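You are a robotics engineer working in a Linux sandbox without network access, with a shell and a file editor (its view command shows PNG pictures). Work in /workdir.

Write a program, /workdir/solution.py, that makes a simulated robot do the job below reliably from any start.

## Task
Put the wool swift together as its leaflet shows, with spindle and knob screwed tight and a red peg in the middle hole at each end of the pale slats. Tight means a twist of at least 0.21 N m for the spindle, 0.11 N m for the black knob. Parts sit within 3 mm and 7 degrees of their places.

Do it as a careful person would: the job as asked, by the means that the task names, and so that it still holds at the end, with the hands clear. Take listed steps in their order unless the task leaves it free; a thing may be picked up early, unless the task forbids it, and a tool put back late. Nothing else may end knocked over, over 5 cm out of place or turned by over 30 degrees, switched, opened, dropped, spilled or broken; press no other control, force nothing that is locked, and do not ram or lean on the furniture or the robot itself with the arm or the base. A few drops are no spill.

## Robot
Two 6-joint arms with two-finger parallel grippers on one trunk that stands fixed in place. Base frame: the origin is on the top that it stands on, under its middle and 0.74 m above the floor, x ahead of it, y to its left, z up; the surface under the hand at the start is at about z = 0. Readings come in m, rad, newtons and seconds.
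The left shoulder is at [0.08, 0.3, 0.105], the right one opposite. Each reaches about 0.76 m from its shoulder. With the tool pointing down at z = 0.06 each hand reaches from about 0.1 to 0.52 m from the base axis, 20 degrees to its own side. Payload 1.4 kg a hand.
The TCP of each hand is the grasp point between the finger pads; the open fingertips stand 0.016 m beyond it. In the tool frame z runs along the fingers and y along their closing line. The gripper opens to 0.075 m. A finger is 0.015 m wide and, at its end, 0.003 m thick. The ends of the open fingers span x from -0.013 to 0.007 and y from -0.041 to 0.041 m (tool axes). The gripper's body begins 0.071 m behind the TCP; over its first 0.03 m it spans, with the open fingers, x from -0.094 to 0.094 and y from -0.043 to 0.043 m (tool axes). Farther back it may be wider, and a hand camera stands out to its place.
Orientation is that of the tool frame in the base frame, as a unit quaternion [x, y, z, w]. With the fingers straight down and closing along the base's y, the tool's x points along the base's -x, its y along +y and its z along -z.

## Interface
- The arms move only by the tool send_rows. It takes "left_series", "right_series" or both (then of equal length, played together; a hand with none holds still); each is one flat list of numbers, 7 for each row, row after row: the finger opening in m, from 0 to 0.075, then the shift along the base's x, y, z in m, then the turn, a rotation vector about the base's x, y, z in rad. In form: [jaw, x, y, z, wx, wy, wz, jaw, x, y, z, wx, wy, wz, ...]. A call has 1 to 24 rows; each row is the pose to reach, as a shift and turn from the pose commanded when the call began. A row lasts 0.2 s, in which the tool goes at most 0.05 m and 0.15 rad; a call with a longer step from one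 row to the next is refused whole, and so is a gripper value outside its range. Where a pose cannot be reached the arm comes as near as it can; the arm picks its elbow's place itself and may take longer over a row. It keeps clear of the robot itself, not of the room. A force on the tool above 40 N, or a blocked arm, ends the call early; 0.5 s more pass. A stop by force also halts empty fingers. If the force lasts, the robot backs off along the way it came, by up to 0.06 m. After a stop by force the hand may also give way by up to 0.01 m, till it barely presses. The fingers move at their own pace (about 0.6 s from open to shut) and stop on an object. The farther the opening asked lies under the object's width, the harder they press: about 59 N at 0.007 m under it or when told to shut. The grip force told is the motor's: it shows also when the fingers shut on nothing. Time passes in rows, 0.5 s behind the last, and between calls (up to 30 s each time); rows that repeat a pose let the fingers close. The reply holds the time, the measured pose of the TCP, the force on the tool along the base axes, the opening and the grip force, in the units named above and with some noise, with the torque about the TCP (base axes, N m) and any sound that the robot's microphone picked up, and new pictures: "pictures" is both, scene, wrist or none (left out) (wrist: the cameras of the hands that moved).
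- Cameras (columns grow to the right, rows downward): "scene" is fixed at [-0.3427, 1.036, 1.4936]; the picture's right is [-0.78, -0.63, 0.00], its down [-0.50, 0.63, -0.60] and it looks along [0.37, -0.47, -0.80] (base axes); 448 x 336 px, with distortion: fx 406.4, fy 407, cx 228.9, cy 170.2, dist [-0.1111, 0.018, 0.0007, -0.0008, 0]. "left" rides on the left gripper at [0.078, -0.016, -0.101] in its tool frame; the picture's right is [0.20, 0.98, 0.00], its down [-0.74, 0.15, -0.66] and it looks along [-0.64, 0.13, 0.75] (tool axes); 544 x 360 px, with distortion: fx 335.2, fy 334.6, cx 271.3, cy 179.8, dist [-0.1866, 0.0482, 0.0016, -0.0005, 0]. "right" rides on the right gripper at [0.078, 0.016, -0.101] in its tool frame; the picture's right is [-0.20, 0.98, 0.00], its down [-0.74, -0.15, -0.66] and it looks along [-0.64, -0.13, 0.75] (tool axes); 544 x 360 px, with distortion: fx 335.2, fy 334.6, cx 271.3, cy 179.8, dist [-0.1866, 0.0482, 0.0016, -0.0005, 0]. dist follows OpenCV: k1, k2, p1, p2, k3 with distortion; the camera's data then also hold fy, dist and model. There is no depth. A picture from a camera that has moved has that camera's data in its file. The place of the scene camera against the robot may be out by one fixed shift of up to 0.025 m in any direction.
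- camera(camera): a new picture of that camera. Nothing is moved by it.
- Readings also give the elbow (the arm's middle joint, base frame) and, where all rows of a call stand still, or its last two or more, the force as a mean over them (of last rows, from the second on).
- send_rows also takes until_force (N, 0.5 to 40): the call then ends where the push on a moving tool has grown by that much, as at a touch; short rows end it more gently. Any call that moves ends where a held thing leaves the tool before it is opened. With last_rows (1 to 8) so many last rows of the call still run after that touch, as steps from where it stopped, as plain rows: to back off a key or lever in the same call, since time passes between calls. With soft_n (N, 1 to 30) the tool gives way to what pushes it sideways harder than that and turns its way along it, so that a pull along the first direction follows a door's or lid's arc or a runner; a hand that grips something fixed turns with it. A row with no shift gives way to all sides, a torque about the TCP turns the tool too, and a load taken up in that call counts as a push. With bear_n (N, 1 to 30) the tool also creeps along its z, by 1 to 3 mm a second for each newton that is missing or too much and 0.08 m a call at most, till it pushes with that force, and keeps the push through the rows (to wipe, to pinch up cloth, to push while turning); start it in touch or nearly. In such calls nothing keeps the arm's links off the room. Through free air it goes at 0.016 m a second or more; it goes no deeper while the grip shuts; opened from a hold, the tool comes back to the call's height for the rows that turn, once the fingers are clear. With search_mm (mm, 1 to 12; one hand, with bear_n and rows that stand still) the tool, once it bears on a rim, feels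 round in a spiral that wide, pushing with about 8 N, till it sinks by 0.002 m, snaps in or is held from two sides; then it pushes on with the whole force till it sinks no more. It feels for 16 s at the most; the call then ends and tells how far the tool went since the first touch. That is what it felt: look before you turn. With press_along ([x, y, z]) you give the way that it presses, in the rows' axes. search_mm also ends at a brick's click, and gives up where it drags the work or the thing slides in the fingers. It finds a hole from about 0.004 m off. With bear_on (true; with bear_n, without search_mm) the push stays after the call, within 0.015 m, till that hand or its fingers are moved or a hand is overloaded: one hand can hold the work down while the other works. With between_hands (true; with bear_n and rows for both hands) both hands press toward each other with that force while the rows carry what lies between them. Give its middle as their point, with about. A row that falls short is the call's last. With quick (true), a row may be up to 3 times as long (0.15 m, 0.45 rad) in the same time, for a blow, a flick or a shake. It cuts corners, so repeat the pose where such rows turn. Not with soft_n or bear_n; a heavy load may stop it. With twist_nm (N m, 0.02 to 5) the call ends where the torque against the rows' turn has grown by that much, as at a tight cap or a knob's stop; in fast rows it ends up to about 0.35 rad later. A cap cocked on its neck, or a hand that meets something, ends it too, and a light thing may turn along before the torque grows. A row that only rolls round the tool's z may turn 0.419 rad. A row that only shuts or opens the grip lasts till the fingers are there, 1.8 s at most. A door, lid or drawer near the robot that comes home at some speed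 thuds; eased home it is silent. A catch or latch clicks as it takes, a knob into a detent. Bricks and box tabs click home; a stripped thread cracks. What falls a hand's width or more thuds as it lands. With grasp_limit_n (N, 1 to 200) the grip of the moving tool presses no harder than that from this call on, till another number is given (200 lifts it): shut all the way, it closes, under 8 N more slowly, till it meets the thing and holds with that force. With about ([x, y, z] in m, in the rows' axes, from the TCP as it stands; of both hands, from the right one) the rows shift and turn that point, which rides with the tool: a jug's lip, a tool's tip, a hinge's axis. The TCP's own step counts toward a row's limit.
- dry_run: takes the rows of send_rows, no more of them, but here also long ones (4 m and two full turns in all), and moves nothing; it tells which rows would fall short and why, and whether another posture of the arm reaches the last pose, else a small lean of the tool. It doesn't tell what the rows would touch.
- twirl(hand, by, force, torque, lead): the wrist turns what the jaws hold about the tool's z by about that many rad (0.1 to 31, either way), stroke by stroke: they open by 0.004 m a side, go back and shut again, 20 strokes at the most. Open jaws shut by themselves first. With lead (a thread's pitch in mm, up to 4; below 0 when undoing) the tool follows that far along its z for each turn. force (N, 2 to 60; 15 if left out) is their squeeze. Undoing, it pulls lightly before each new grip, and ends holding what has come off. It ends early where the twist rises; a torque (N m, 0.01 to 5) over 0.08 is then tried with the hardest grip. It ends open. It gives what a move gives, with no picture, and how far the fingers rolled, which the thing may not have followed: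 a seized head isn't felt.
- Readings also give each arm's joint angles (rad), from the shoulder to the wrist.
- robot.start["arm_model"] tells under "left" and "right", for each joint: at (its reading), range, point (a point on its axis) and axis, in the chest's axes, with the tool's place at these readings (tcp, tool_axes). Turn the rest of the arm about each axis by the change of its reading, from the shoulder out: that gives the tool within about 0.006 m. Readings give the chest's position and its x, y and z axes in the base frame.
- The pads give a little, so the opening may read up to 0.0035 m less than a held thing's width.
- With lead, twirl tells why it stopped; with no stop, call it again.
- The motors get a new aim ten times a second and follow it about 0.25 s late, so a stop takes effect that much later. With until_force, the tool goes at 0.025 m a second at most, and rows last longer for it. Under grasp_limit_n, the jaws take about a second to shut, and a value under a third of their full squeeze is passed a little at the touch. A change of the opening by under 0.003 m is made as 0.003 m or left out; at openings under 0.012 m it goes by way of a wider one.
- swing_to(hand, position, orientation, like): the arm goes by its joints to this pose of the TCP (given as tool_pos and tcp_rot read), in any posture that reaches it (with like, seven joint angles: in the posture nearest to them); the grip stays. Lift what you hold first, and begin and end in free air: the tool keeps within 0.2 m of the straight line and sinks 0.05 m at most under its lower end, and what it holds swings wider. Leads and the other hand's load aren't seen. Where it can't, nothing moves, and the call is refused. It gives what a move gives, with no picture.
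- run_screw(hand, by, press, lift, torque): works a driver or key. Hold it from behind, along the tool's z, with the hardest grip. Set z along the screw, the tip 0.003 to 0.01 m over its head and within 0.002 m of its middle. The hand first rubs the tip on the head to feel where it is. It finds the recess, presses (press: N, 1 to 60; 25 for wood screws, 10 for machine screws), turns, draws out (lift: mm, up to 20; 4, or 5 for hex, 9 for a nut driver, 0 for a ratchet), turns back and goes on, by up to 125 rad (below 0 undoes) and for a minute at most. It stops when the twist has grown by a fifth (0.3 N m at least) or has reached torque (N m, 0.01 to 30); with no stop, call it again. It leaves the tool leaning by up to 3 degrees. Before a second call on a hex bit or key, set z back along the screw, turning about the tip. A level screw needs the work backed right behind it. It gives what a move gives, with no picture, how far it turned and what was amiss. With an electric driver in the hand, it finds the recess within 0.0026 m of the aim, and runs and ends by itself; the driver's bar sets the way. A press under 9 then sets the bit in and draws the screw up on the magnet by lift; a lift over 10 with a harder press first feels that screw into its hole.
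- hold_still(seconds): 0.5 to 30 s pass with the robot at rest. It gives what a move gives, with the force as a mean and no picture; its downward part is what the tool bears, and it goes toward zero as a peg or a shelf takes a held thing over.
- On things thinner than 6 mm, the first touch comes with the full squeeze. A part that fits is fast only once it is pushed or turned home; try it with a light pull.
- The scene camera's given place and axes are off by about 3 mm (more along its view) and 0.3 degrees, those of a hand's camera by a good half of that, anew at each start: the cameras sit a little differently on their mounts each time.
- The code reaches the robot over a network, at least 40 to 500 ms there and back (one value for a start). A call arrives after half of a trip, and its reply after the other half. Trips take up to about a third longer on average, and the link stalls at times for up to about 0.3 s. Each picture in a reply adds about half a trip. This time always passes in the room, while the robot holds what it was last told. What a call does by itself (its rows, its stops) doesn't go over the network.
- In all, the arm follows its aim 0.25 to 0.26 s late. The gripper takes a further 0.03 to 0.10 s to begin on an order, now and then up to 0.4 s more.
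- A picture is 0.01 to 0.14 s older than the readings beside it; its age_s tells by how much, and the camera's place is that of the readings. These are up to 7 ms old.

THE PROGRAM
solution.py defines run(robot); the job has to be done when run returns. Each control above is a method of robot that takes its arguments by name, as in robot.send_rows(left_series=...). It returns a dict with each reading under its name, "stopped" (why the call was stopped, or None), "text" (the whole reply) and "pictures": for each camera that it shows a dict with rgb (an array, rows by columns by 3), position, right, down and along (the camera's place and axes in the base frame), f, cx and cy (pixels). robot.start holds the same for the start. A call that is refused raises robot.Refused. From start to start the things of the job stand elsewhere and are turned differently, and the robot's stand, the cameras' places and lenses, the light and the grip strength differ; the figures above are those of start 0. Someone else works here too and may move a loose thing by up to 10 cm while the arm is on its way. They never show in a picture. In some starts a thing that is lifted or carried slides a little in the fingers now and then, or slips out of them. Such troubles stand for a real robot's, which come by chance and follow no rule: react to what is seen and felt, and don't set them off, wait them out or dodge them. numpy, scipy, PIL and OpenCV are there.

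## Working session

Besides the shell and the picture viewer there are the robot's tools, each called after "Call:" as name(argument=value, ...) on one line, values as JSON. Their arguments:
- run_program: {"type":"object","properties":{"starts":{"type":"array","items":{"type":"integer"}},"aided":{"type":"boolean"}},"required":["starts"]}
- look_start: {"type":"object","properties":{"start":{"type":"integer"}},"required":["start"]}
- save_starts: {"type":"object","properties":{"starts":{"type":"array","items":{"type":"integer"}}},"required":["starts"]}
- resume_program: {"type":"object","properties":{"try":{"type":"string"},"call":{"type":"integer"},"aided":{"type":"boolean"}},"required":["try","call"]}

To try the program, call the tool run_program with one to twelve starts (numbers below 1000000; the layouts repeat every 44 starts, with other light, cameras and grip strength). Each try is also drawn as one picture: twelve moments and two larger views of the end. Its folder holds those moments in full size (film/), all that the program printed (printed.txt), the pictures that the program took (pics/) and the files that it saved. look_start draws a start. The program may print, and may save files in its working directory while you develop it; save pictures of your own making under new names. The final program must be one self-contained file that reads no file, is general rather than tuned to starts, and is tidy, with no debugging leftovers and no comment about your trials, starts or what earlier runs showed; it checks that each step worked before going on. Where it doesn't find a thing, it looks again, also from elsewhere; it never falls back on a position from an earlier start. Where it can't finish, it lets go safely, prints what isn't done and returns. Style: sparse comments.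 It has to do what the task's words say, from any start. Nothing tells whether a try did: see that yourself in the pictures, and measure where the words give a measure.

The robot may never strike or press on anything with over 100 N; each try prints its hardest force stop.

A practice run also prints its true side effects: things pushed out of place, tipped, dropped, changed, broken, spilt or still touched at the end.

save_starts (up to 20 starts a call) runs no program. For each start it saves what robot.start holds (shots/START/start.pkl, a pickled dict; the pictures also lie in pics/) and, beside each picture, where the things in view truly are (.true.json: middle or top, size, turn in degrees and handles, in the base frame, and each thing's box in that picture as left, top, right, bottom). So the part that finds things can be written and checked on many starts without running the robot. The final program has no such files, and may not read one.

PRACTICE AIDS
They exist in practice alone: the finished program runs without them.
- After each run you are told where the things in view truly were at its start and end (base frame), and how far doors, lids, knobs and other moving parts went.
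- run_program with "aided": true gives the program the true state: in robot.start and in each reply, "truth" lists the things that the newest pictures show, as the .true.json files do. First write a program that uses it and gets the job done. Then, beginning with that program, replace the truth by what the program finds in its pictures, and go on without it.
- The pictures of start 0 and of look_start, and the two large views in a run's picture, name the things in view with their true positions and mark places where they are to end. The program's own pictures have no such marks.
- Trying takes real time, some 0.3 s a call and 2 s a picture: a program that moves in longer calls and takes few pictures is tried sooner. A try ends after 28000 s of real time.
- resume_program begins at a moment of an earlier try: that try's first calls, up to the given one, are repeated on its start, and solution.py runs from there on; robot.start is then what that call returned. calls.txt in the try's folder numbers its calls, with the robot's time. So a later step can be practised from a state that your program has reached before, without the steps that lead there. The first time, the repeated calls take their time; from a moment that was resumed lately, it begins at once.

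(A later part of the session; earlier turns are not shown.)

```bash
cd /workdir && wc -l src/*.py && cat mk.py && cat src/10_task.py
```

```text
   116 src/01_math.py
    73 src/02_kin.py
   207 src/03_shapes.py
   230 src/04_vision.py
   356 src/05_world.py
   215 src/06_find.py
   257 src/07_plan.py
   206 src/07z_site.py
   137 src/08_motion.py
   425 src/09_skills.py
   310 src/10_task.py
  2532 total
#!/usr/bin/env python3
import glob,sys
parts=[open(f).read().strip('\n') for f in sorted(glob.glob('/workdir/src/*.py'))]
core='\n\n\n'.join(parts)+'\n'
open('/workdir/dev/core.py','w').write(core)
if len(sys.argv)>1:
    extra='' if sys.argv[1]=='final' else ''.join('\n\n'+open(f).read() for f in sys.argv[1:])
    open('/workdir/solution.py','w').write(core+extra)
# ---------------------------------------------------------------- the job

MISHAPS = (Trouble, np.linalg.LinAlgError)


def seated(body, seat):
    """Whether a part lies in its seat, as far as the cameras have seen; pegs rock with their slats."""
    if body.lost or body.parent is not seat.anchor:
        return False
    offset = inv(seat.local) @ body.local
    allowed = np.array([4, 4, 6] if body.shape is PEG else [2.5, 2.5, 2.5]) * MM
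    return norm(offset[:3, 3] / allowed) < 1 and offset[2, 2] > np.cos(5 * DEG)


class Builder(Fitter):
    """Follows the leaflet, trying each step anew from whatever state a mishap has left."""

    def __init__(self, robot):
        super().__init__(robot)
        self.site, self.tried, self.fallen = None, [], []

    def persist(self, step, *arguments):
        self.tried = []
        for attempt in range(TRIES):
            try:
                if attempt:
                    self.free_hands(attempt % 3 == 0)
                while self.fallen:
                    self.locate(self.fallen.pop())
                return step(*arguments)
            except MISHAPS as mishap:
                last = mishap
                self.note("TROUBLE", mishap)
                print("Trying again: %s." % mishap)
        raise last

    def free_hands(self, wholly):
        """Takes the hands out from among things; wholly, they also put down what they hold."""
        world = self.world
        self.driver.call("hold_still", seconds=0.5)
        world.jostle()
        for arm in world.arms:
            if arm.load and not self.gripping(arm):
                arm.load.attach(None)
                self.fallen.append(arm.load)
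                arm.load.known, arm.load = False, None
            if not arm.load and not arm.jaw:
                self.driver.jaws(arm, max(arm.gap + 0.015, arm.hold.parting))
        for arm in sorted(world.arms, key=lambda arm: bool(arm.load)):
            self.withdraw(arm)
            if world.other(arm).load:
                self.park(arm)
        if wholly:
            with contextlib.suppress(Blocked):
                self.set_aside()

    def set_aside(self, but=None):
        """Puts what the hands hold down on a free place."""
        for arm in self.world.arms:
            if arm.load not in (None, but):
                self.park(self.world.other(arm))
                _, hold = stopover(self.world, arm.load, self.site)
                if hold is None:
                    raise Blocked("there is no place to put the %s down" % arm.load.name)
                arm.hold = arm.hold._replace(place=hold.place, parting=hold.parting)
                self.put(arm, hold.place @ inv(hold.grasp.tool))

    def move(self, body, hold):
        self.pick(body, hold)
        self.put(hold.arm, hold.place @ inv(hold.grasp.tool))

    def fetch(self, body, seat):
        """Gets a part into a hand that can take it to its seat or the site, by way of other places if need be."""
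        def worth(hold):
            return hold.cost + sum(1.5 for arm, tool in self.tried
                                   if arm is hold.arm and np.allclose(tool, hold.grasp.tool))

        world = self.world
        self.set_aside(body)
        for _ in range(9):
            if body.lost:
                self.locate(body)
            places = seatings(world, body, seat.anchor.T @ seat.local if seat else self.site, seat)
            way = min(holds(world, body, takings(world, body), places), key=worth, default=None)
            if body.held and way:
                way.arm.hold = way.arm.hold._replace(place=way.place, parting=way.parting)
                return way.arm
            if body.held:
                self.set_aside()
                continue
            direct = worth(way) if way else np.inf
            cost, detour = stopover(world, body, self.site) if direct > RELAY else (np.inf, None)
            self.note("fetch", body.name, direct, cost)
            if cost + 2 < direct:
                self.move(body, detour)
            elif way:
                self.note("hold", way.arm.name, way.grasp.tool[:3, 3] * 1000, np.arctan2(way.grasp.tool[0, 2], -way.grasp.tool[2, 2]), way.gap)
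                self.tried.append((way.arm, way.grasp.tool))
                self.pick(body, way)
            else:
                body.missed = True
                break
        raise Trouble("the %s cannot be taken to its place" % body.name)

    def clear_site(self, margin):
        """Moves small parts out of the way of the swift."""
        world = self.world
        for body, crowded in in_the_way(world, np.array([(*self.site[:2, 3], heading(self.site))]), margin).items():
            if crowded[0] and not any(arm.load for arm in world.arms):
                if body.lost:
                    self.locate(body)
                hold = stopover(world, body, self.site)[1]
                if hold:
                    self.move(body, hold)

    def lay_base(self):
        world, base = self.world, self.world.base
        self.set_aside()
        if base.lost:
            self.locate(base)
        self.site = choose_site(world)
        self.note("site", self.site[:2, 3] * 1000, heading(self.site) / DEG)
        self.clear_site(0.042)
        if norm(self.site - base.T) > 0.05:
            self.put(self.fetch(base, None), self.site)
        if base.lost:
            raise Trouble("the base slat is not where it was put")
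        self.site = base.T

    def regain_base(self):
        """Finds the base slat if it has been moved; while it is bare, its site is then chosen anew."""
        world, base, cross, sights = self.world, self.world.base, self.world.cross, []
        for _ in range(3):
            if base.known and base.missed and not base.held:
                sight, _ = self.inspect(base.T[:3, 3], 0.36, world.bodies(), sights)
                sights += [sight] * (sight is not None)
        covered = cross.parent is base or not cross.held and clearance(
            apply(base.T, BASE.balls[:, :3]), CROSS.placed(cross.T), BASE.balls[:, 3]).min() < 0
        if base.held or not covered and (base.lost or displaced(base.T, self.site)):
            self.lay_base()
        elif not base.known:
            self.locate(base)
        self.site = base.T

    def install(self, body, seat):
        """Takes a part from wherever it is into its seat, and checks that it stays there."""
        world, thread = self.world, THREADS.get(body.shape)
        self.regain_base()
        if body.lost:
            self.locate(body)
        offset = (body.local - seat.local)[:3, 3]
        started = thread and body.parent is seat.anchor and norm(offset[:2]) < 0.002 and offset[2] < seat.depth
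        if not started and not seated(body, seat):
            self.clear_site(0.028)
            self.insert(self.fetch(body, seat), seat, thread)
        if thread:
            self.screw(body, seat)
            self.confirm(body)
        self.note("placed", body.name, (body.local - seat.local)[:3, 3] * 1000, np.arccos(min(body.local[2, 2], 1)) / DEG, heading(body.local) / DEG)
        if not seated(body, seat):
            raise Trouble("the %s does not sit right" % body.name)
        if len(body.shape.flanks):
            body.reset(seat.anchor, seat.local, seat.play)
        body.seat = seat._replace(local=min(spins(body.shape, seat.local), key=lambda T: norm(T - body.local)))
        self.done(body.name)

    def insert(self, arm, seat, thread):
        """Carries the held part to its seat, fits it and lets it go."""
        world, body, anchor = self.world, arm.load, seat.anchor.T
        if world.base.missed or displaced(world.base.T, self.site):
            raise Trouble("the base slat is not where it was")
        turned = seat._replace(local=inv(anchor) @ self.carry(arm, anchor @ seat.local, seat.depth + HOVER))
        self.mate(arm, turned, thread.length if thread else 0)
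        if thread and arm.T[2, 2] < -0.85:
            self.park(world.other(arm))
            self.start_thread(arm, pose(apply(seat.anchor.T, seat.local[:3, 3])))
        self.let_go(arm)
        released = inv(seat.anchor.T) @ body.T
        height = np.clip((released - seat.local)[2, 3], 0, thread.length) if thread else 0
        body.reset(seat.anchor, pose(seat.local[:3, 3] + Z * height, turn(Z * heading(released))),
                   spread(np.array([0.6, 0.6, 3 if body.shape is PEG else 1.5]), 1))
        world.jostle()
        self.confirm(body, self.back_off(arm))

    def confirm(self, body, seen=()):
        """Looks from other sides till a part has been seen where it should be; returns what was seen last."""
        sights = []
        for _ in range(3):
            if body not in seen:
                sight, seen = self.inspect(body.shape.middle(body.T), 0.24, [body], sights)
                sights += [sight] * (sight is not None)
        if body not in seen:
            body.missed = True
            raise Trouble("the %s is not to be seen in its place" % body.name)
        return seen

    def stack(self, index):
        world = self.world
        if not world.discs[0].known and world.discs[1].known:
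            world.discs.reverse()
        self.install(*list(leaflet_order(world).items())[index])

    def add_peg(self):
        """Fills the hole that is hardest to reach, with a stray peg if there is one."""
        world = self.world
        loose = [peg for peg in world.pegs if not peg.seat]
        if world.lower.missed:
            self.confirm(world.lower)
        if len(loose) < 4 and abs(self.skew()) > 15 * DEG and not any(peg.held for peg in loose):
            self.square_up()
        for peg in loose:
            if peg.lost:
                self.locate(peg)
        loose = [peg for peg in loose if peg.held] or [peg for peg in loose if peg.parent is not world.block] or loose
        picks, options = {peg: takings(world, peg) for peg in loose}, []
        for seat in list(leaflet_order(world).values())[-4:]:
            T = seat.anchor.T @ seat.local
            filling = next((peg for peg in world.pegs if not peg.held and norm((peg.T - T)[:3, 3]) < 0.012), None)
            if filling is None:
                places = seatings(world, loose[0], T, seat)
                costs = [cheapest(holds(world, peg, picks[peg], places)) + 5 * peg.T[0, 3] for peg in loose]
                easiest = min(cost.min() for cost, _, _ in places)
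                rank = min(costs) + 10 * T[0, 3] if np.isfinite(min(costs)) else -easiest
                options.append((rank, loose[np.argmin(costs)], seat))
            elif not filling.seat and not any(peg.held for peg in loose):
                return self.install(filling, seat)
        self.install(*max(options, key=lambda option: option[0])[1:])

    def skew(self):
        return wrap(heading(self.world.lower.local) - np.pi / 4, np.pi / 2)

    def square_up(self):
        """Swings the pale slats, by a peg, to lie midway between the dark ones."""
        world = self.world
        for _ in range(6):
            self.confirm(world.lower)
            self.note("square", self.skew() / DEG)
            if abs(self.skew()) < 3 * DEG:
                return
            angle = -np.clip(self.skew(), -0.35, 0.35)
            hold, peg, shifts = handle(world, about(world.spindle.T, np.linspace(0, angle, 3 + int(abs(angle) / 0.035))))
            self.grip(peg, hold)
            self.driver.follow({hold.arm: self.driver.posture(hold.arm, shifts @ hold.arm.T)}, touching=True)
            world.lower.local = world.lower.local @ flat(0, 0, angle)
            self.let_go(hold.arm)
            world.jostle()
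            self.back_off(hold.arm)
        raise Trouble("the pale slats do not lie midway between the dark ones")

    def review(self):
        """Looks the pegs over; one that has left its hole counts as not done."""
        seen = {}
        self.world.jostle()
        for peg in self.world.pegs:
            with contextlib.suppress(Trouble):
                seen.update(self.confirm(peg, seen))
            if not seated(peg, peg.seat):
                peg.seat = None
        return all(peg.seat for peg in self.world.pegs)

    def done(self, what):
        print("Done: %s." % what)

    def build(self):
        world = self.world
        if world.heights is None:  # dev
            self.survey()
            self.done("survey")  # dev
        if self.site is None:  # dev
            self.persist(self.lay_base)
            self.done(world.base.name)
        for index in range(7):
            if not list(leaflet_order(world))[index].seat:  # dev
                self.persist(self.stack, index)
        for _ in range(3):
            while not all(peg.seat for peg in world.pegs):
                self.persist(self.add_peg)
            self.persist(self.square_up)
            if self.review():
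                return
        raise Trouble("the pegs do not stay in their holes")

    def retire(self):
        """Leaves the hands empty and clear; what finds no free place is lowered onto what is under it."""
        for _ in range(3):
            with contextlib.suppress(*MISHAPS):
                self.free_hands(True)
                break
        for arm in self.world.arms:
            if arm.load:
                with contextlib.suppress(*MISHAPS):
                    self.driver.line(arm, raised(arm.T, -lowest(arm.T[None], self.driver.balls(arm))[0]), until_force=15)
                arm.load.attach(None)
                self.let_go(arm)
        for arm in self.world.arms * 2:
            with contextlib.suppress(*MISHAPS):
                self.withdraw(arm)
                self.park(arm)


def run(robot):
    builder = Builder(robot)
    try:
        builder.build()
        print("The wool swift is put together.")
    except MISHAPS as mishap:
        undone = [body.name for body in leaflet_order(builder.world) if not body.seat]
        print("Giving up: %s. Not done: %s." % (mishap, ", ".join(undone) or "setting the pale slats square"))
    finally:
        builder.retire()
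```

```bash
cd /workdir && cat src/07z_site.py
```

```text
# ---------------------------------------------------------------- where the swift is built

# A part's place on its anchor; the height above it where the two meet; how closely to aim there,
# in mm and degrees of heading; and its play once it is in.
Seat = namedtuple("Seat", "anchor local depth aim play")
# The height above its seat where a screwed part first rests, where to grip it, and the torque to read.
Thread = namedtuple("Thread", "length grip torque")
THREADS = {SPINDLE: Thread(0.005, 0.041, 0.42), KNOB: Thread(0.008, 0.027, 0.25)}
LEAD = 0.00125 / (2 * np.pi)
BEARING = 15
RELAY = 5
TRIES = 9


def leaflet_order(world):
    """The parts that go onto the base slat, each with its seat."""
    def seat(anchor, x, z, yaw, depth, aim, play):
        return Seat(anchor, flat(x * MM, 0, yaw * DEG, z * MM), depth * MM, aim,
                    np.r_[0.35 * MM, 0.35 * MM, 0.25 * MM, np.array(play) * DEG])

    holes = [seat(slat, x, 2, 0, 16, (0.6, 8), (1, 1, 0)) for slat in (world.lower, world.upper) for x in (122, -122)]
    return {world.cross: seat(world.base, 0, 0, 90, 9, (0.4, 0.6), (0.1, 0.1, 0.9)),
            world.spindle: seat(world.base, 0, 3, 0, 15, (0.6, 8), (0.3, 0.3, 0)),
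            world.discs[0]: seat(world.spindle, 0, 41, 0, 47, (0.7, 8), (0.3, 0.3, 0)),
            world.lower: seat(world.spindle, 0, 50, 45, 38, (0.7, 2), (1.5, 1.5, 6)),
            world.upper: seat(world.lower, 0, 0, 90, 29, (0.7, 1), (0.4, 0.4, 0.9)),
            world.discs[1]: seat(world.spindle, 0, 68, 0, 20, (0.7, 8), (0.7, 0.7, 0)),
            world.knob: seat(world.spindle, 0, 78, 0, 10, (0.6, 8), (0.3, 0.3, 0)),
            **dict(zip(world.pegs, holes))}


def laid_out(world, site):
    """The poses of all parts of a swift whose base slat lies at the site."""
    poses = {world.base: site}
    for body, seat in leaflet_order(world).items():
        poses[body] = poses[seat.anchor] @ seat.local
    return poses


def seatings(world, body, T, seat, gone=(), ghost=()):
    """The ratings for fitting a part; the knob has to be held from above for its first turn."""
    places = ratings(world, body, T, HOVER + (seat.depth if seat else HOVER), gone, ghost)
    for costs, tools, _ in places:
        costs[(tools[:, 2, 2] > -0.9) & (body.shape is KNOB)] = np.inf
    return places


def distance_map(space, z):
    """A function from places to how far the nearest obstacle is at some height."""
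    distances = space.distance(TABLE[::2, ::2] + Z * z, space.boxes + GUARDED.placed())
    return lambda P: ndimage.map_coordinates(distances, np.moveaxis((P - TABLE[0, 0])[..., :2] / (2 * CELL), -1, 0),
                                             order=1, mode="nearest")


def spokes(sites, yaw, length):
    """Points along a slat, for many sites given as x, y and heading."""
    along = np.c_[np.cos(sites[:, 2] + yaw), np.sin(sites[:, 2] + yaw), np.zeros(len(sites))]
    return (sites * (1, 1, 0))[:, None] + np.linspace(-1, 1, 17)[:, None] * (length / 2 - 0.01) * along[:, None]


def in_the_way(world, sites, margin=0.042):
    """For each small part on the table, whether it lies too near a swift at each of the sites."""
    dark = np.hstack([spokes(sites, yaw, 0.28) for yaw in (0, np.pi / 2)])
    both = np.hstack([dark] + [spokes(sites, yaw * np.pi / 4, 0.34) for yaw in (1, 3)])
    small = {world.spindle: dark, world.discs[0]: dark, world.discs[1]: both, world.knob: both}
    return {body: clearance(points * (1, 1, 0) + Z * 0.008, body.shape.placed(body.T), 0, 0.05).min(1) < margin
            for body, points in small.items() if body.known and body.parent is None}


def rough_costs(world, sites):
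    """A first rating of many sites, by the room round them and their distance from the arms."""
    crowded = in_the_way(world, sites)
    costs = RELAY * sum(crowded.values(), np.zeros(len(sites)))
    for gone, z, yaws, length in (([], 0.009, [0], 0.28), ([world.cross], 0.009, [2], 0.28),
                                  ([world.cross, world.lower, world.upper], 0.062, [1, 3], 0.34)):
        space = Space(world, world.arms[0], [world.base, *crowded, *gone], parked=True)
        distance = distance_map(space, z)
        room = np.min([distance(spokes(sites, yaw * np.pi / 4, length)).min(1) for yaw in yaws], 0) - 0.02
        costs += np.where(room < 0.006, np.inf, 4 * ramp(room, 0.035, 0.006) ** 2)
    near, far = np.sort([norm(sites[:, :2] - foot(side)[:2], axis=1) for side in SIDES.values()], 0)
    return costs + 40 * np.maximum(abs(near - 0.265) - 0.04, 0) + 10 * np.maximum(far - 0.38, 0)


def appraise(world, site, limit):
    """What it costs to build the swift at a site, step by step; it gives up beyond the limit."""
    poses, order, gone, ghost, total = laid_out(world, site), leaflet_order(world), [], [], 0
    for body, T in poses.items():
        if body in order or norm(T - body.T) > 0.001:
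            places = seatings(world, body, T, order.get(body), gone, ghost)
            cost = 2 * RELAY + min(rating[0].min() for rating in places)
            if body is world.pegs[0]:
                peg_picks = [ratings(world, peg, peg.T, LIFT, gone, ghost) for peg in world.pegs if peg.known]
            if body.shape is PEG:
                cost = min([cost] + [cheapest(holds(world, body, picks, places)) for picks in peg_picks])
            elif body.known:
                cost = min(cost, cheapest(holds(world, body, ratings(world, body, body.T, LIFT, gone, ghost), places)))
            total += min(cost, 50)
        ghost, gone = ghost + body.shape.placed(T), gone + [body] * (body.shape is not PEG)
        if body.shape in THREADS:
            thread = THREADS[body.shape]
            sweeps = [stroke(Space(world, arm, gone, ghost, True), T[:3, 3] + Z * (thread.grip + thread.length))
                      for arm in world.arms]
            total += 12 / (max(first - last for first, last in sweeps) + 0.2) - 3.6
        if total > limit:
            break
    return total


def choose_site(world):
    """The best place for the base slat; the discs are put in the order that suits it."""
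    grid = itertools.product(np.arange(0.16, 0.42, 0.0125), np.arange(-0.4, 0.5, 0.0125), np.arange(24) * np.pi / 24)
    sites = np.vstack([(*world.base.T[:2, 3], heading(world.base.T)), list(grid)])
    costs = []
    for _ in world.discs:
        costs.append(rough_costs(world, sites))
        world.discs.reverse()
    discs, swapped, costs = world.discs, np.argmin(costs, 0), np.min(costs, 0)
    best, left = (np.inf, world.base.T, discs), costs.copy()
    for _ in range(24):
        i = np.argmin(left)
        if left[i] + 8 >= best[0]:
            break
        world.discs = discs[::-1] if swapped[i] else discs
        cost = costs[i] + appraise(world, flat(*sites[i]), best[0] - costs[i])
        world.trace.append((sites[i], costs[i], cost))
        best = min(best, (cost, flat(*sites[i]), world.discs), key=lambda entry: entry[0])
        apart = norm(sites[:, :2] - sites[i, :2], axis=1) / 0.05 + abs(wrap(sites[:, 2] - sites[i, 2], np.pi)) / 0.6
        left += 6 * ramp(apart, 1.5, 0.5)
    world.discs = best[2]
    return best[1]


def takings(world, body):
    """The ratings for taking a part from where it is; a held one has only the grasp that it is in."""
    if not body.held:
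        return ratings(world, body, body.T, clearing(world, body))
    used = np.r_[np.zeros(len(grasps(body.shape)), bool), True]
    return [(np.where(used & (arm is body.parent), 0, np.inf), used, used) for arm in world.arms]


def stopover(world, body, site):
    """A free place on the table from which a part can go on to its seat: the cost, and the way there."""
    poses, order, shape = laid_out(world, site), leaflet_order(world), body.shape
    parts = [part for part in poses if part.shape is not PEG or part is body]
    earlier = [part for part in parts[:parts.index(body)] if not part.seat]
    ghost = [box for part in earlier for box in part.shape.placed(poses[part])]
    picks = takings(world, body)
    places = seatings(world, body, poses[body], order.get(body), earlier, ghost)
    space = Space(world, world.arms[0], [body], [box for part in parts for box in part.shape.placed(poses[part])], True)
    maps, options = [distance_map(space, z) for z in (0.008, 0.06)], []
    for release in shape.rests + shape.tips:
        rest = max(shape.rests, key=lambda rest: rest[2, :3] @ release[2, :3])
        righting = body.T[2, 2] < min(0.9, rest[2, 2] + 0.3)
        if not (release is shape.rests[0] or shape is PEG or righting):
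            continue
        upright = len(shape.flanks) and abs(release[2, 2]) > 0.9
        spots = np.array(list(itertools.product(np.arange(0.1, 0.5, 0.02), np.arange(-0.56, 0.6, 0.02),
                                                np.arange(1 if upright else 12) * np.pi / 6)))
        balls = shape.balls[::max(len(shape.balls) // 10, 1)]
        P = np.array([apply(flat(*spot) @ release, balls[:, :3]) for spot in spots])
        room = (np.min([distance(P) for distance in maps], 0) - balls[:, 3]).min(1)
        costs = np.where(room < 0.014, np.inf, 3 * ramp(room, 0.045, 0.014)) + 6 * (rest is not release)
        for rating in (picks, places):
            costs += np.min([min(cost.min(), 9) + 25 * np.maximum(
                abs(norm(spots[:, :2] - foot(arm.side)[:2], axis=1) - 0.31) - 0.09, 0)
                for arm, (cost, _, _) in zip(world.arms, rating)], 0)
        wanted = 15 if upright else 40
        for i in np.argsort(costs + world.rng.uniform(0, 1.5, len(spots)))[:5 * wanted]:
            spot = flat(*spots[i])
            ways = holds(world, body, picks, ratings(world, body, spot @ release)) if np.isfinite(costs[i]) else []
            if ways:
                onward = cheapest(holds(world, body, ratings(world, body, spot @ rest, LIFT, earlier, ghost), places))
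                options.append((ways[0].cost + min(onward, 30 + 10 * (1 - rest[2, 2])) + costs[i] / 2, ways[0]))
                wanted -= 1
            if not wanted:
                break
    return min(options, key=lambda option: option[0], default=(np.inf, None))


def open_seats(world, shape):
    """The seats that a part of this shape could be in by now."""
    return [seat for part, seat in leaflet_order(world).items()
            if part.shape is shape and (seat.anchor.seat or seat.anchor is world.base)]


def clearing(world, body):
    """How far a part has to be lifted to come free."""
    offsets = [((inv(seat.anchor.T @ seat.local) @ body.T)[:3, 3], seat.depth) for seat in open_seats(world, body.shape)]
    return max([LIFT] + [depth + HOVER - offset[2] for offset, depth in offsets
                         if norm(offset[:2]) < 0.005 and offset[2] > -0.005])


def handle(world, swings):
    """The best hold on a peg for taking the pale slats through some swings, that peg and its shifts."""
    ways = []
    for peg in (peg for peg in world.pegs if peg.seat):
        shifts = np.array([pose((swing @ peg.T - peg.T)[:3, 3]) for swing in swings])
        rated = ratings(world, peg, peg.T, 0)
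        for hold in holds(world, peg, rated, rated):
            q = hold.arm.solve(shifts @ hold.pick)
            space = Space(world, hold.arm, [world.lower, world.upper, peg], parked=True)
            if hold.arm.leeway(q).min() > 0.08 and space.room(q, hand_balls(hold.arm.side, hold.gap)).min() > 0.003:
                ways.append((hold, peg, shifts))
    if not ways:
        raise Blocked("neither hand can swing the pale slats")
    return min(ways, key=lambda way: way[0].cost)
```

```bash
cd /workdir && cat src/09_skills.py
```

```text
# ---------------------------------------------------------------- looking about

def lookout(arm, way, azimuth):
    """A high posture in which the hand camera looks down; azimuth counts outward, in degrees."""
    return np.array([azimuth * DEG * arm.side, -0.35, 0.05, -0.1, -0.6 * way * arm.side, 1.57 * way * arm.side])


class Scout:
    """Finds the parts and keeps track of them."""

    def __init__(self, robot):
        self.world = World(robot.start)
        self.driver = Driver(robot, self.world)

    def note(self, *words):
        pass

    def look(self, arm):
        """Takes a picture and follows up what has left its place; returns the things seen."""
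        world = self.world
        view = self.view = self.driver.look(arm)
        seen = world.observe(view)
        lost, kept = ({body.root() for body in bodies if not body.root().parent} for bodies in (view.missed, seen))
        if len(lost - kept) > max(len(kept), 1):
            seen.update(world.distrust(view, seen))
            self.note("distrust", len(lost), len(seen))
        for body in list(view.missed):
            pivots = body is world.base and world.cross.seat or body is world.lower and body.seat or body.held
            loose = body.parent is None and body is not world.leaflet
            if body not in seen and (pivots and respin(world, body, view) or loose and refind(world, body, [view])):
                self.note("followed", body.name, body.T[:3, 3] * 1000)
                seen.update(world.observe(view, seen))
        return seen

    def survey(self):
        world, driver = self.world, self.driver
        for arm in world.arms:
            world.gauge(world.develop(arm, driver.robot.start["pictures"][arm.name]))
        driver.swing({arm: arm.solve(pose(arm.T[:3, 3] + Z * 0.035, downward(0, 0.12))) for arm in world.arms})
        driver.swing({arm: np.array([0, 0, 0, -0.15, 0, 0]) for arm in world.arms})
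        views = []
        for stations in zip([(-1, 20), (-1, -15), (1, 50), (1, 20), (1, -12), (1, -40)],
                            [(-1, -15), (-1, 20), (1, -40), (1, -12), (1, 20), (1, 65)]):
            for arm in world.arms:
                arm.jaw = 0.004
            driver.swing({arm: lookout(arm, *station) for arm, station in zip(world.arms, stations)})
            views += [driver.look(arm) for arm in world.arms]
            if len(views) == 2:
                for view in views:
                    world.gauge(view)
        for arm in world.arms:
            arm.table_tone = np.median([view.table for view in views if view.arm is arm], 0)
        find_all(world, views)
        world.heights = survey_clutter(world, views)
        world.tidy()
        for body in world.bodies():
            body.missed = False
        for body in (world.block, world.base, *leaflet_order(world)):
            if not body.known and body.shape is not PEG:
                with contextlib.suppress(Trouble):
                    self.locate(body)

    def park(self, arm):
        if abs(arm.posture - rest_posture(arm)).max() > 0.2:
            self.driver.travel(arm, rest_posture(arm))

    def watch(self, arm, point, distance=0.26, but=(), unlike=()):
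        """Takes the camera to where it sees a point, from another side than before; returns its line of sight."""
        options = vantages(self.world, arm, point, distance, but)
        options.sort(key=lambda option: option[0] + sum(2 * ramp(option[2] @ sight, 0.7, 1) for sight in unlike))
        for cost, posture, sight in options[:3]:
            try:
                arm.jaw = 0.075
                self.driver.travel(arm, posture)
                self.note("watch", arm.name, cost, sight, norm(arm.camera.T[:3, 3] - point))
                return sight
            except Blocked:
                continue

    def inspect(self, point, distance, but=(), unlike=()):
        """Looks at a point with the nearer free hand; returns the line of sight and what was seen."""
        for arm in sorted(self.world.arms, key=lambda arm: norm(point - foot(arm.side))):
            if not arm.load:
                if not self.world.other(arm).load:
                    self.park(self.world.other(arm))
                sight = self.watch(arm, point, distance, but, unlike)
                if sight is not None:
                    return sight, self.look(arm)
        return None, {}

    def locate(self, body):
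        """Looks for a part round where it last was, then all over the table; a closer look has to bear it out."""
        world, views, sights = self.world, [], []
        last = body.T[:3, 3] * (1, 1, 0)
        near = last[:2] if last.any() else None
        spots = [last] * 3 * bool(last.any()) + sorted(
            (np.array([x, y, 0]) for x in (0.15, 0.42) for y in np.arange(-0.55, 0.7, 0.2)),
            key=lambda spot: norm(spot - (last if last.any() else world.block.T[:3, 3])))
        places = [(world.block, hole) for hole in {PEG: BLOCK_PEGS, SPINDLE: [BLOCK_SPINDLE]}.get(body.shape, [])]
        places += [(seat.anchor, raised(seat.local, height))
                   for seat in open_seats(world, body.shape) for height in (0, 0.005, 0.009)]

        def search(spot, distance, unlike, near, reach):
            sight, _ = self.inspect(spot, distance, [body], unlike)
            if sight is not None:
                body.known = False
                sights.append(sight)
                views.append(self.view)
                find_fitted(world, body, places, views[-2:])
                find(world, [body], views[-2:], near, reach, True)
                self.note("search", body.name, body.known, body.T[:3, 3] * 1000, body.T[2, :3], [round(v[0], 1) for v in world.verdicts[:5]])
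            return body.known

        body.known = False
        for spot in spots:
            if search(spot, 0.34, sights * (spot is last), near, 9):
                middle = body.shape.middle(body.T)
                if search(middle, 0.22, sights[-1:], middle[:2], 0.08):
                    if body is world.block:
                        find_pegs(world, views)
                    world.observe(views[-1])
                    body.missed = False
                    return
        raise Trouble("the %s is nowhere to be seen" % body.name)


# ---------------------------------------------------------------- handling parts

class Fitter(Scout):
    """Picks parts up, puts them down, fits them and screws them in."""

    def grip(self, body, hold):
        """Closes a hand on a part, steering by its own camera."""
        world, driver, arm = self.world, self.driver, hold.arm
        grasp, planned = inv(body.T) @ hold.pick, body.T
        self.park(world.other(arm))
        arm.jaw = hold.gap
        driver.travel(arm, driver.posture(arm, hold.pick @ pose(-Z * BACK)))
        for back in (0.006, 0):
            self.look(arm)
            if body.missed or displaced(body.T, planned):
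                raise Trouble("the %s is not where it was" % body.name)
            if back:
                self.check_grasp(arm, body, body.T @ grasp)
            driver.line(arm, body.T @ grasp @ pose(-Z * back))
        for _ in range(2):
            self.note("settle", (arm.T - body.T @ grasp)[:3, 3] * 1000)
            if (abs(arm.T - body.T @ grasp)[:3, 3] > np.array([1.5, 1.5, 0.7]) * MM).any():
                driver.line(arm, body.T @ grasp)
        arm.hold = hold
        driver.jaws(arm, 0)
        self.note("grip", arm.gap, hold.grasp.width)
        if not self.gripping(arm):
            raise Trouble("the fingers missed the %s" % body.name)

    def check_grasp(self, arm, body, tool):
        """Makes sure from close by that a part lies the way up that was thought, with room for the fingers."""
        world = self.world
        if body.parent is None and (body.shape is KNOB or not len(body.shape.flanks)):
            other_way = overturned(world, self.view, body)
            self.note("flip", body.name, np.array(world.flip))
            if other_way is not None:
                body.reset(None, other_way, spread(1, 1))
                raise Trouble("the %s lies the other way up" % body.name)
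        postures = self.driver.straight(arm, tool, 0.01)
        if Space(world, arm, [body]).room(postures, hand_balls(arm.side, arm.jaw), False, -0.01).min() < -0.001:
            raise Trouble("there is no room for the fingers at the %s" % body.name)

    @staticmethod
    def gripping(arm):
        return abs(arm.gap - arm.hold.grasp.width + 0.001) < 0.004

    def pick(self, body, hold):
        """Grips and lifts a part; the fingers centre it and turn it flat to their pads."""
        arm, lift = hold.arm, clearing(self.world, body)
        self.grip(body, hold)
        body.attach(arm)
        R, centre = body.local[:3, :3], apply(inv(body.local), (0, 0, 0.005))
        if len(body.shape.flanks):
            R, centre = between(R[:, 2], unit(R[:, 2] * (1, 0, 1))) @ R, centre * (0, 0, 1)
        else:
            across = 1 + np.argmax(abs(R[1, 1:]))
            R, centre[across] = between(R[:, across], Y * np.sign(R[1, across])) @ R, 0.009 * (across == 2)
        slant = abs(rotvec(R @ body.local[:3, :3].T)[0])
        body.local = pose(apply(body.local, centre) * (1, 0, 1) - R @ centre, R)
        body.loosen(np.r_[0.7 * MM, 0.4 * MM, 0.5 * MM, max(DEG, 0.7 * slant), 2 * DEG, DEG], arm.T @ pose(Z * 0.005))
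        arm.load, body.seat = body, None
        self.driver.line(arm, raised(arm.T, lift))
        self.check_load(arm)

    def check_load(self, arm):
        """Makes sure that the part is still in the hand, and sees how it lies there."""
        if not self.gripping(arm):
            raise Trouble("the %s has slipped out of the fingers" % arm.load.name)
        arm.load.loosen(SLIDE / 6, arm.T)
        self.look(arm)
        if arm.load.missed:
            arm.load.loosen(SLIDE * 2, arm.T)
            self.look(arm)

    def carry(self, arm, T, height):
        """Takes the held part to some height over a pose; returns that pose, turned as the hold needs it."""
        body = arm.load
        T = min(spins(body.shape, T), key=lambda spin: norm(spin @ inv(body.local) - arm.hold.place))
        self.driver.travel(arm, self.driver.posture(arm, raised(T, height) @ inv(body.local)))
        self.check_load(arm)
        return T

    def put(self, arm, T):
        """Sets the held part down on the table."""
        body, driver = arm.load, self.driver
        T = self.carry(arm, T, LIFT)
        if clearance(apply(T, body.shape.balls[:, :3]), self.world.boxes([body]), body.shape.balls[:, 3]).min() < 0:
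            raise Trouble("something lies where the %s should go" % body.name)
        driver.line(arm, raised(T, 0.005) @ inv(body.local))
        for _ in range(2):
            if (body.T - T)[2, 3] > 0.001:
                driver.line(arm, raised(T, -0.0015) @ inv(body.local), 0.004, touching=True)
        self.let_go(arm)
        body.reset(None, pose(body.T[:3, 3] * (1, 1, 0) + Z * T[2, 3], T[:3, :3]), ON_TABLE / 4)
        body.missed = body not in self.back_off(arm)

    def let_go(self, arm):
        self.driver.jaws(arm, arm.hold.parting)
        arm.load = None

    def back_off(self, arm):
        ways = [arm.T @ pose(-Z * BACK * share) for share in (1, 0.75, 0.5, 0.25, 0)]
        self.driver.line(arm, next((T for T in ways if arm.leeway(arm.solve(T)) > 0.04), arm.T))
        return self.look(arm)

    def withdraw(self, arm):
        """Takes a hand, with what it holds, straight out from among things."""
        for _ in range(6):
            if Space(self.world, arm, [arm.load]).room(arm.posture[None], self.driver.balls(arm), False)[0] > 0.008:
                return
            ways = [raised(arm.T, 0.015)] + [arm.T @ pose(-Z * 0.015)] * (not arm.load)
            ways = [T for T in ways if arm.leeway(arm.solve(T)) > 0.03]
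            if ways:
                with contextlib.suppress(Stopped):
                    self.driver.line(arm, ways[-1])

    def landing(self, arm, goal, point, tolerance, subsets):
        """The joint steps, by as few joints as are worth their scatter, that take a point to its goal."""
        at = apply(arm.T, point)
        J = jacobian(arm.side, arm.posture, at) / tolerance[:, None]
        error = np.r_[apply(goal, point) - at, rotvec(goal[:3, :3] @ arm.T[:3, :3].T)] / tolerance
        options = []
        for subset in subsets:
            step = np.zeros(6)
            step[subset] = np.linalg.lstsq(J[:, subset], error, rcond=None)[0]
            rest = norm(error - J @ step)
            options.append((rest ** 2 + (0.0015 * norm(J[:, subset])) ** 2, rest, step))
        return min(options, key=lambda option: option[0])[1:]

    def align(self, arm, goal, tolerance, height, look):
        """Hovers where the shoulder alone will lower the held part to its goal; returns that step."""
        subsets = [[1, *more] for n in range(1, 6) for more in itertools.combinations((0, 2, 3, 4, 5), n)]
        fresh, point = False, arm.load.local[:3, 3]
        for attempt in range(10):
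            rest, drop = self.landing(arm, goal(), point, tolerance, [[1]])
            if attempt == 0 or rest < 1 + 0.08 * attempt and not fresh:
                look()
                rest, drop = self.landing(arm, goal(), point, tolerance, [[1]])
                fresh = rest < 3
            self.note("align", attempt, round(rest, 2), (apply(forward(arm.side, arm.posture + drop), point) - apply(inv(arm.stand) @ goal(), point)) * 1000, round(drop[1] * 1000))
            if rest < 1 + 0.08 * attempt:
                break
            if norm(apply(goal(), point) - apply(arm.T, point)) > 0.03:
                raise Trouble("the %s is far from its place" % arm.load.name)
            step = self.landing(arm, goal(), point, tolerance, subsets)[1]
            hover = step[1] + height / jacobian(arm.side, arm.posture, apply(arm.T, point))[2, 1]
            step[1] = hover if abs(hover) > 0.008 else 0
            run_up = np.array([0.02, 0.02, 0.03, 0.03, 0.025, 0.025]) * (step != 0)
            self.driver.follow({arm: [arm.posture + step - run_up * t for t in (1, 1, 0.5, 0.2, 0)]})
        return self.landing(arm, goal(), point, tolerance, [[1]])[1]

    def wiggle(self, arm, T, radius, spin):
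        """Circles the hand round a pose that bears down, so that a part on a rim slips in."""
        rows = [pose(T[:3, 3] + (turn(Z * a) @ X) * radius * size, turn(Z * spin * size * np.sin(a / 2)) @ T[:3, :3])
                for a, size in zip(np.arange(21) * np.pi / 4, np.interp(np.arange(21), (0, 17, 20), (0.15, 1, 0)))]
        self.driver.follow({arm: self.driver.posture(arm, np.array(rows))}, touching=True)

    def sink(self, arm, tool, left):
        """Lowers the held part in short steps till nothing is left to go; False if it stays stuck."""
        step, stuck = 0.005, 0
        while left() > 0.0012:
            before = left()
            step = min(step, before + 0.002)
            self.driver.line(arm, tool(before - step), 0.004, touching=True)
            self.note("sink", (arm.T - tool(0))[:3, 3] * 1000, np.array(arm.force))
            if before - left() > 0.4 * min(step, before):
                step = min(step * 1.6, 0.012)
                continue
            if left() < 0.0025 or stuck == 2:
                break
            step, stuck = 0.005, stuck + 1
            self.wiggle(arm, tool(left() - 0.003), 0.0015 * stuck + 0.0005, 0.03 * (not len(arm.load.shape.flanks)))
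            self.note("wiggle", (arm.T - tool(0))[:3, 3] * 1000, np.array(arm.force))
        return left() < 0.0025

    def mate(self, arm, seat, rest):
        """Fits the held part into its seat, down to some height above it, while the other hand watches."""
        body, anchor, world, driver = arm.load, seat.anchor, self.world, self.driver
        depth = seat.depth - rest

        def tool(height):
            return anchor.T @ raised(seat.local, rest + height) @ inv(body.local)

        def offset():
            return (inv(anchor.T) @ body.T - seat.local)[:3, 3] - Z * rest

        def look():
            for eye in eyes:
                self.look(eye)
                self.note("seen", eye.name, offset() * 1000, np.sqrt(np.diag(world.covariance(body, anchor))[:3]) * 1000)
            if not self.gripping(arm):
                raise Trouble("the %s has slipped out of the fingers" % body.name)
            if anchor.missed or world.base.missed or norm(offset()[:2]) > 0.03:
                raise Trouble("the %s is not where it was" % anchor.name)

        mouth = apply(anchor.T @ seat.local, Z * (seat.depth + 0.002))
        sight = self.watch(world.other(arm), mouth, but=[anchor, world.base, world.cross, world.spindle])
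        eyes = [arm] if sight is None else [world.other(arm), arm]
        tolerance = np.r_[np.ones(3) * seat.aim[0] * MM, np.array([1.5, 1.5, seat.aim[1]]) * DEG]
        if anchor.missed or world.base.missed or displaced(arm.T, tool(offset()[2])):
            raise Trouble("the %s is not where it was" % anchor.name)
        for _ in range(4):
            driver.line(arm, tool(depth + 0.006))
            step = self.align(arm, lambda: tool(depth), tolerance, 0.005, look)
            driver.follow({arm: [arm.posture + step * t for t in (0.5, 1, 1.5)]}, touching=True)
            self.note("entry", offset() * 1000, np.array(arm.force))
            self.sink(arm, tool, lambda: offset()[2])
            world.jostle()
            body.loosen(SLIDE / 6, arm.T)
            look()
            if offset()[2] < 0.0025 and norm(offset()[:2]) < 0.004 and not body.missed:
                return
            driver.line(arm, raised(arm.T, max(depth + 0.006 - offset()[2], 0.003)))
        raise Trouble("the %s does not go into its place" % body.name)

    def wind(self, arm, tools, push, **options):
        """Turns the hand through some poses, bearing down; False if the torque stops it."""
        try:
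            self.driver.follow({arm: self.driver.posture(arm, tools)}, touching=True, push=push, **options)
        except Stopped as stop:
            if "torque" not in str(stop):
                raise
            return False
        return True

    def start_thread(self, arm, axis):
        """Gives the held part a first turn, as far as the hand can, so that it stays on when let go."""
        tools = about(axis, np.arange(1, 25) * -0.1, LEAD) @ arm.T
        q = arm.solve(tools)
        ok = arm.leeway(q) > 0.1
        ok[ok] = Space(self.world, arm, [arm.load]).room(q[ok], hand_balls(arm.side, arm.hold.parting)) > 0.002
        tools = tools[np.cumprod(ok) > 0]
        self.note("start thread", len(tools))
        if len(tools):
            self.wind(arm, np.vstack([tools, tools[-1:]]), [5] * len(tools) + [0], twist_nm=0.2)

    def twist_on(self, arm, axis, span, torque, near, idle):
        """One clockwise stroke, in shorter steps as the torque rises over the idle readings; True once it is tight."""
        start, angle, step, strain = arm.T, 0, 0.08, 0
        while angle < span and strain < 2:
            end, watched = min(angle + step, span), {"twist_nm": 0.3} if step > 0.3 else {}
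            angles = np.linspace(angle, end, int((end - angle) / 0.142) + 2)[1:]
            if self.wind(arm, about(axis, -angles, LEAD) @ start, BEARING, **watched):
                angle, share = end, (arm.torque[2] - min(np.median(idle), 0.15)) / torque
                idle += [arm.torque[2]] * (not near)
            else:
                angle, share, near = clockwise(start, arm.T), 0.65, True
            self.note("tighten", angle, clockwise(start, arm.T), arm.torque[2], arm.force[2], share)
            strain += 1 if share > 1 else 0.25 * (share > 0.7)
            step = np.interp(share, (0.4, 0.65, 1), (0.3, 0.08, 0.03)) if near or share > 0.5 else span
        self.driver.follow({arm: [arm.posture]}, touching=True)
        return strain >= 2

    def screw(self, body, seat):
        """Screws a part that stands in its thread home and tight, stroke by stroke."""
        world, driver, thread, idle = self.world, self.driver, THREADS[body.shape], [0.1]

        def axis():
            return pose(apply(seat.anchor.T, seat.local[:3, 3]))

        def height():
            return (body.T - axis())[2, 3]

        def grip(yaw):
            return axis() @ pose(Z * (height() + thread.grip), downward(yaw))

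        sweeps = {arm: stroke(Space(world, arm, parked=True), grip(0)[:3, 3]) for arm in world.arms}
        arm = max(sweeps, key=lambda arm: -np.diff(sweeps[arm])[0] - norm(axis()[:3, 3] - foot(arm.side)))
        first, last = sweeps[arm]
        if first - last < 0.6:
            raise Trouble("neither hand can turn the %s" % body.name)
        self.park(world.other(arm))
        arm.jaw = 0.056
        driver.travel(arm, driver.posture(arm, raised(grip(first), 0.003)))
        for _ in range(int(1.6 * thread.length / LEAD / (first - last)) + 6):
            world.jostle()
            body.loosen(np.r_[0.2 * MM, 0.2 * MM, 0.4 * MM, 0.3 * DEG, 0.3 * DEG, 0])
            self.look(arm)
            self.note("stroke", first - last, (inv(seat.anchor.T) @ body.T - seat.local)[:3, 3] * 1000, (arm.T - grip(first))[:3, 3] * 1000, world.base.T[:2, 3] * 1000, heading(world.base.T) / DEG)
            if body.missed or displaced(arm.T, grip(first)):
                raise Trouble("the %s is not where it was" % body.name)
            if norm((arm.T - grip(first))[:3, 3]) > 0.002:
                driver.line(arm, grip(first))
            driver.jaws(arm, 0)
            if abs(arm.gap - 0.031) > 0.004:
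                raise Trouble("the fingers missed the %s" % body.name)
            before = arm.T
            tight = self.twist_on(arm, axis(), first - last, thread.torque, height() < 0.0013, idle)
            turned = clockwise(before, arm.T)
            self.note("  turned", turned, np.array(arm.torque), np.array(arm.force))
            body.local = raised(body.local, -turned * LEAD)
            driver.jaws(arm, 0.056)
            if tight:
                world.jostle()
                self.withdraw(arm)
                return
            yaws = np.linspace(first - turned, first, 12)[1:]
            driver.follow({arm: driver.posture(arm, np.array([grip(yaw) for yaw in yaws]))}, quick=True)
        raise Trouble("the %s does not get tight" % body.name)
```

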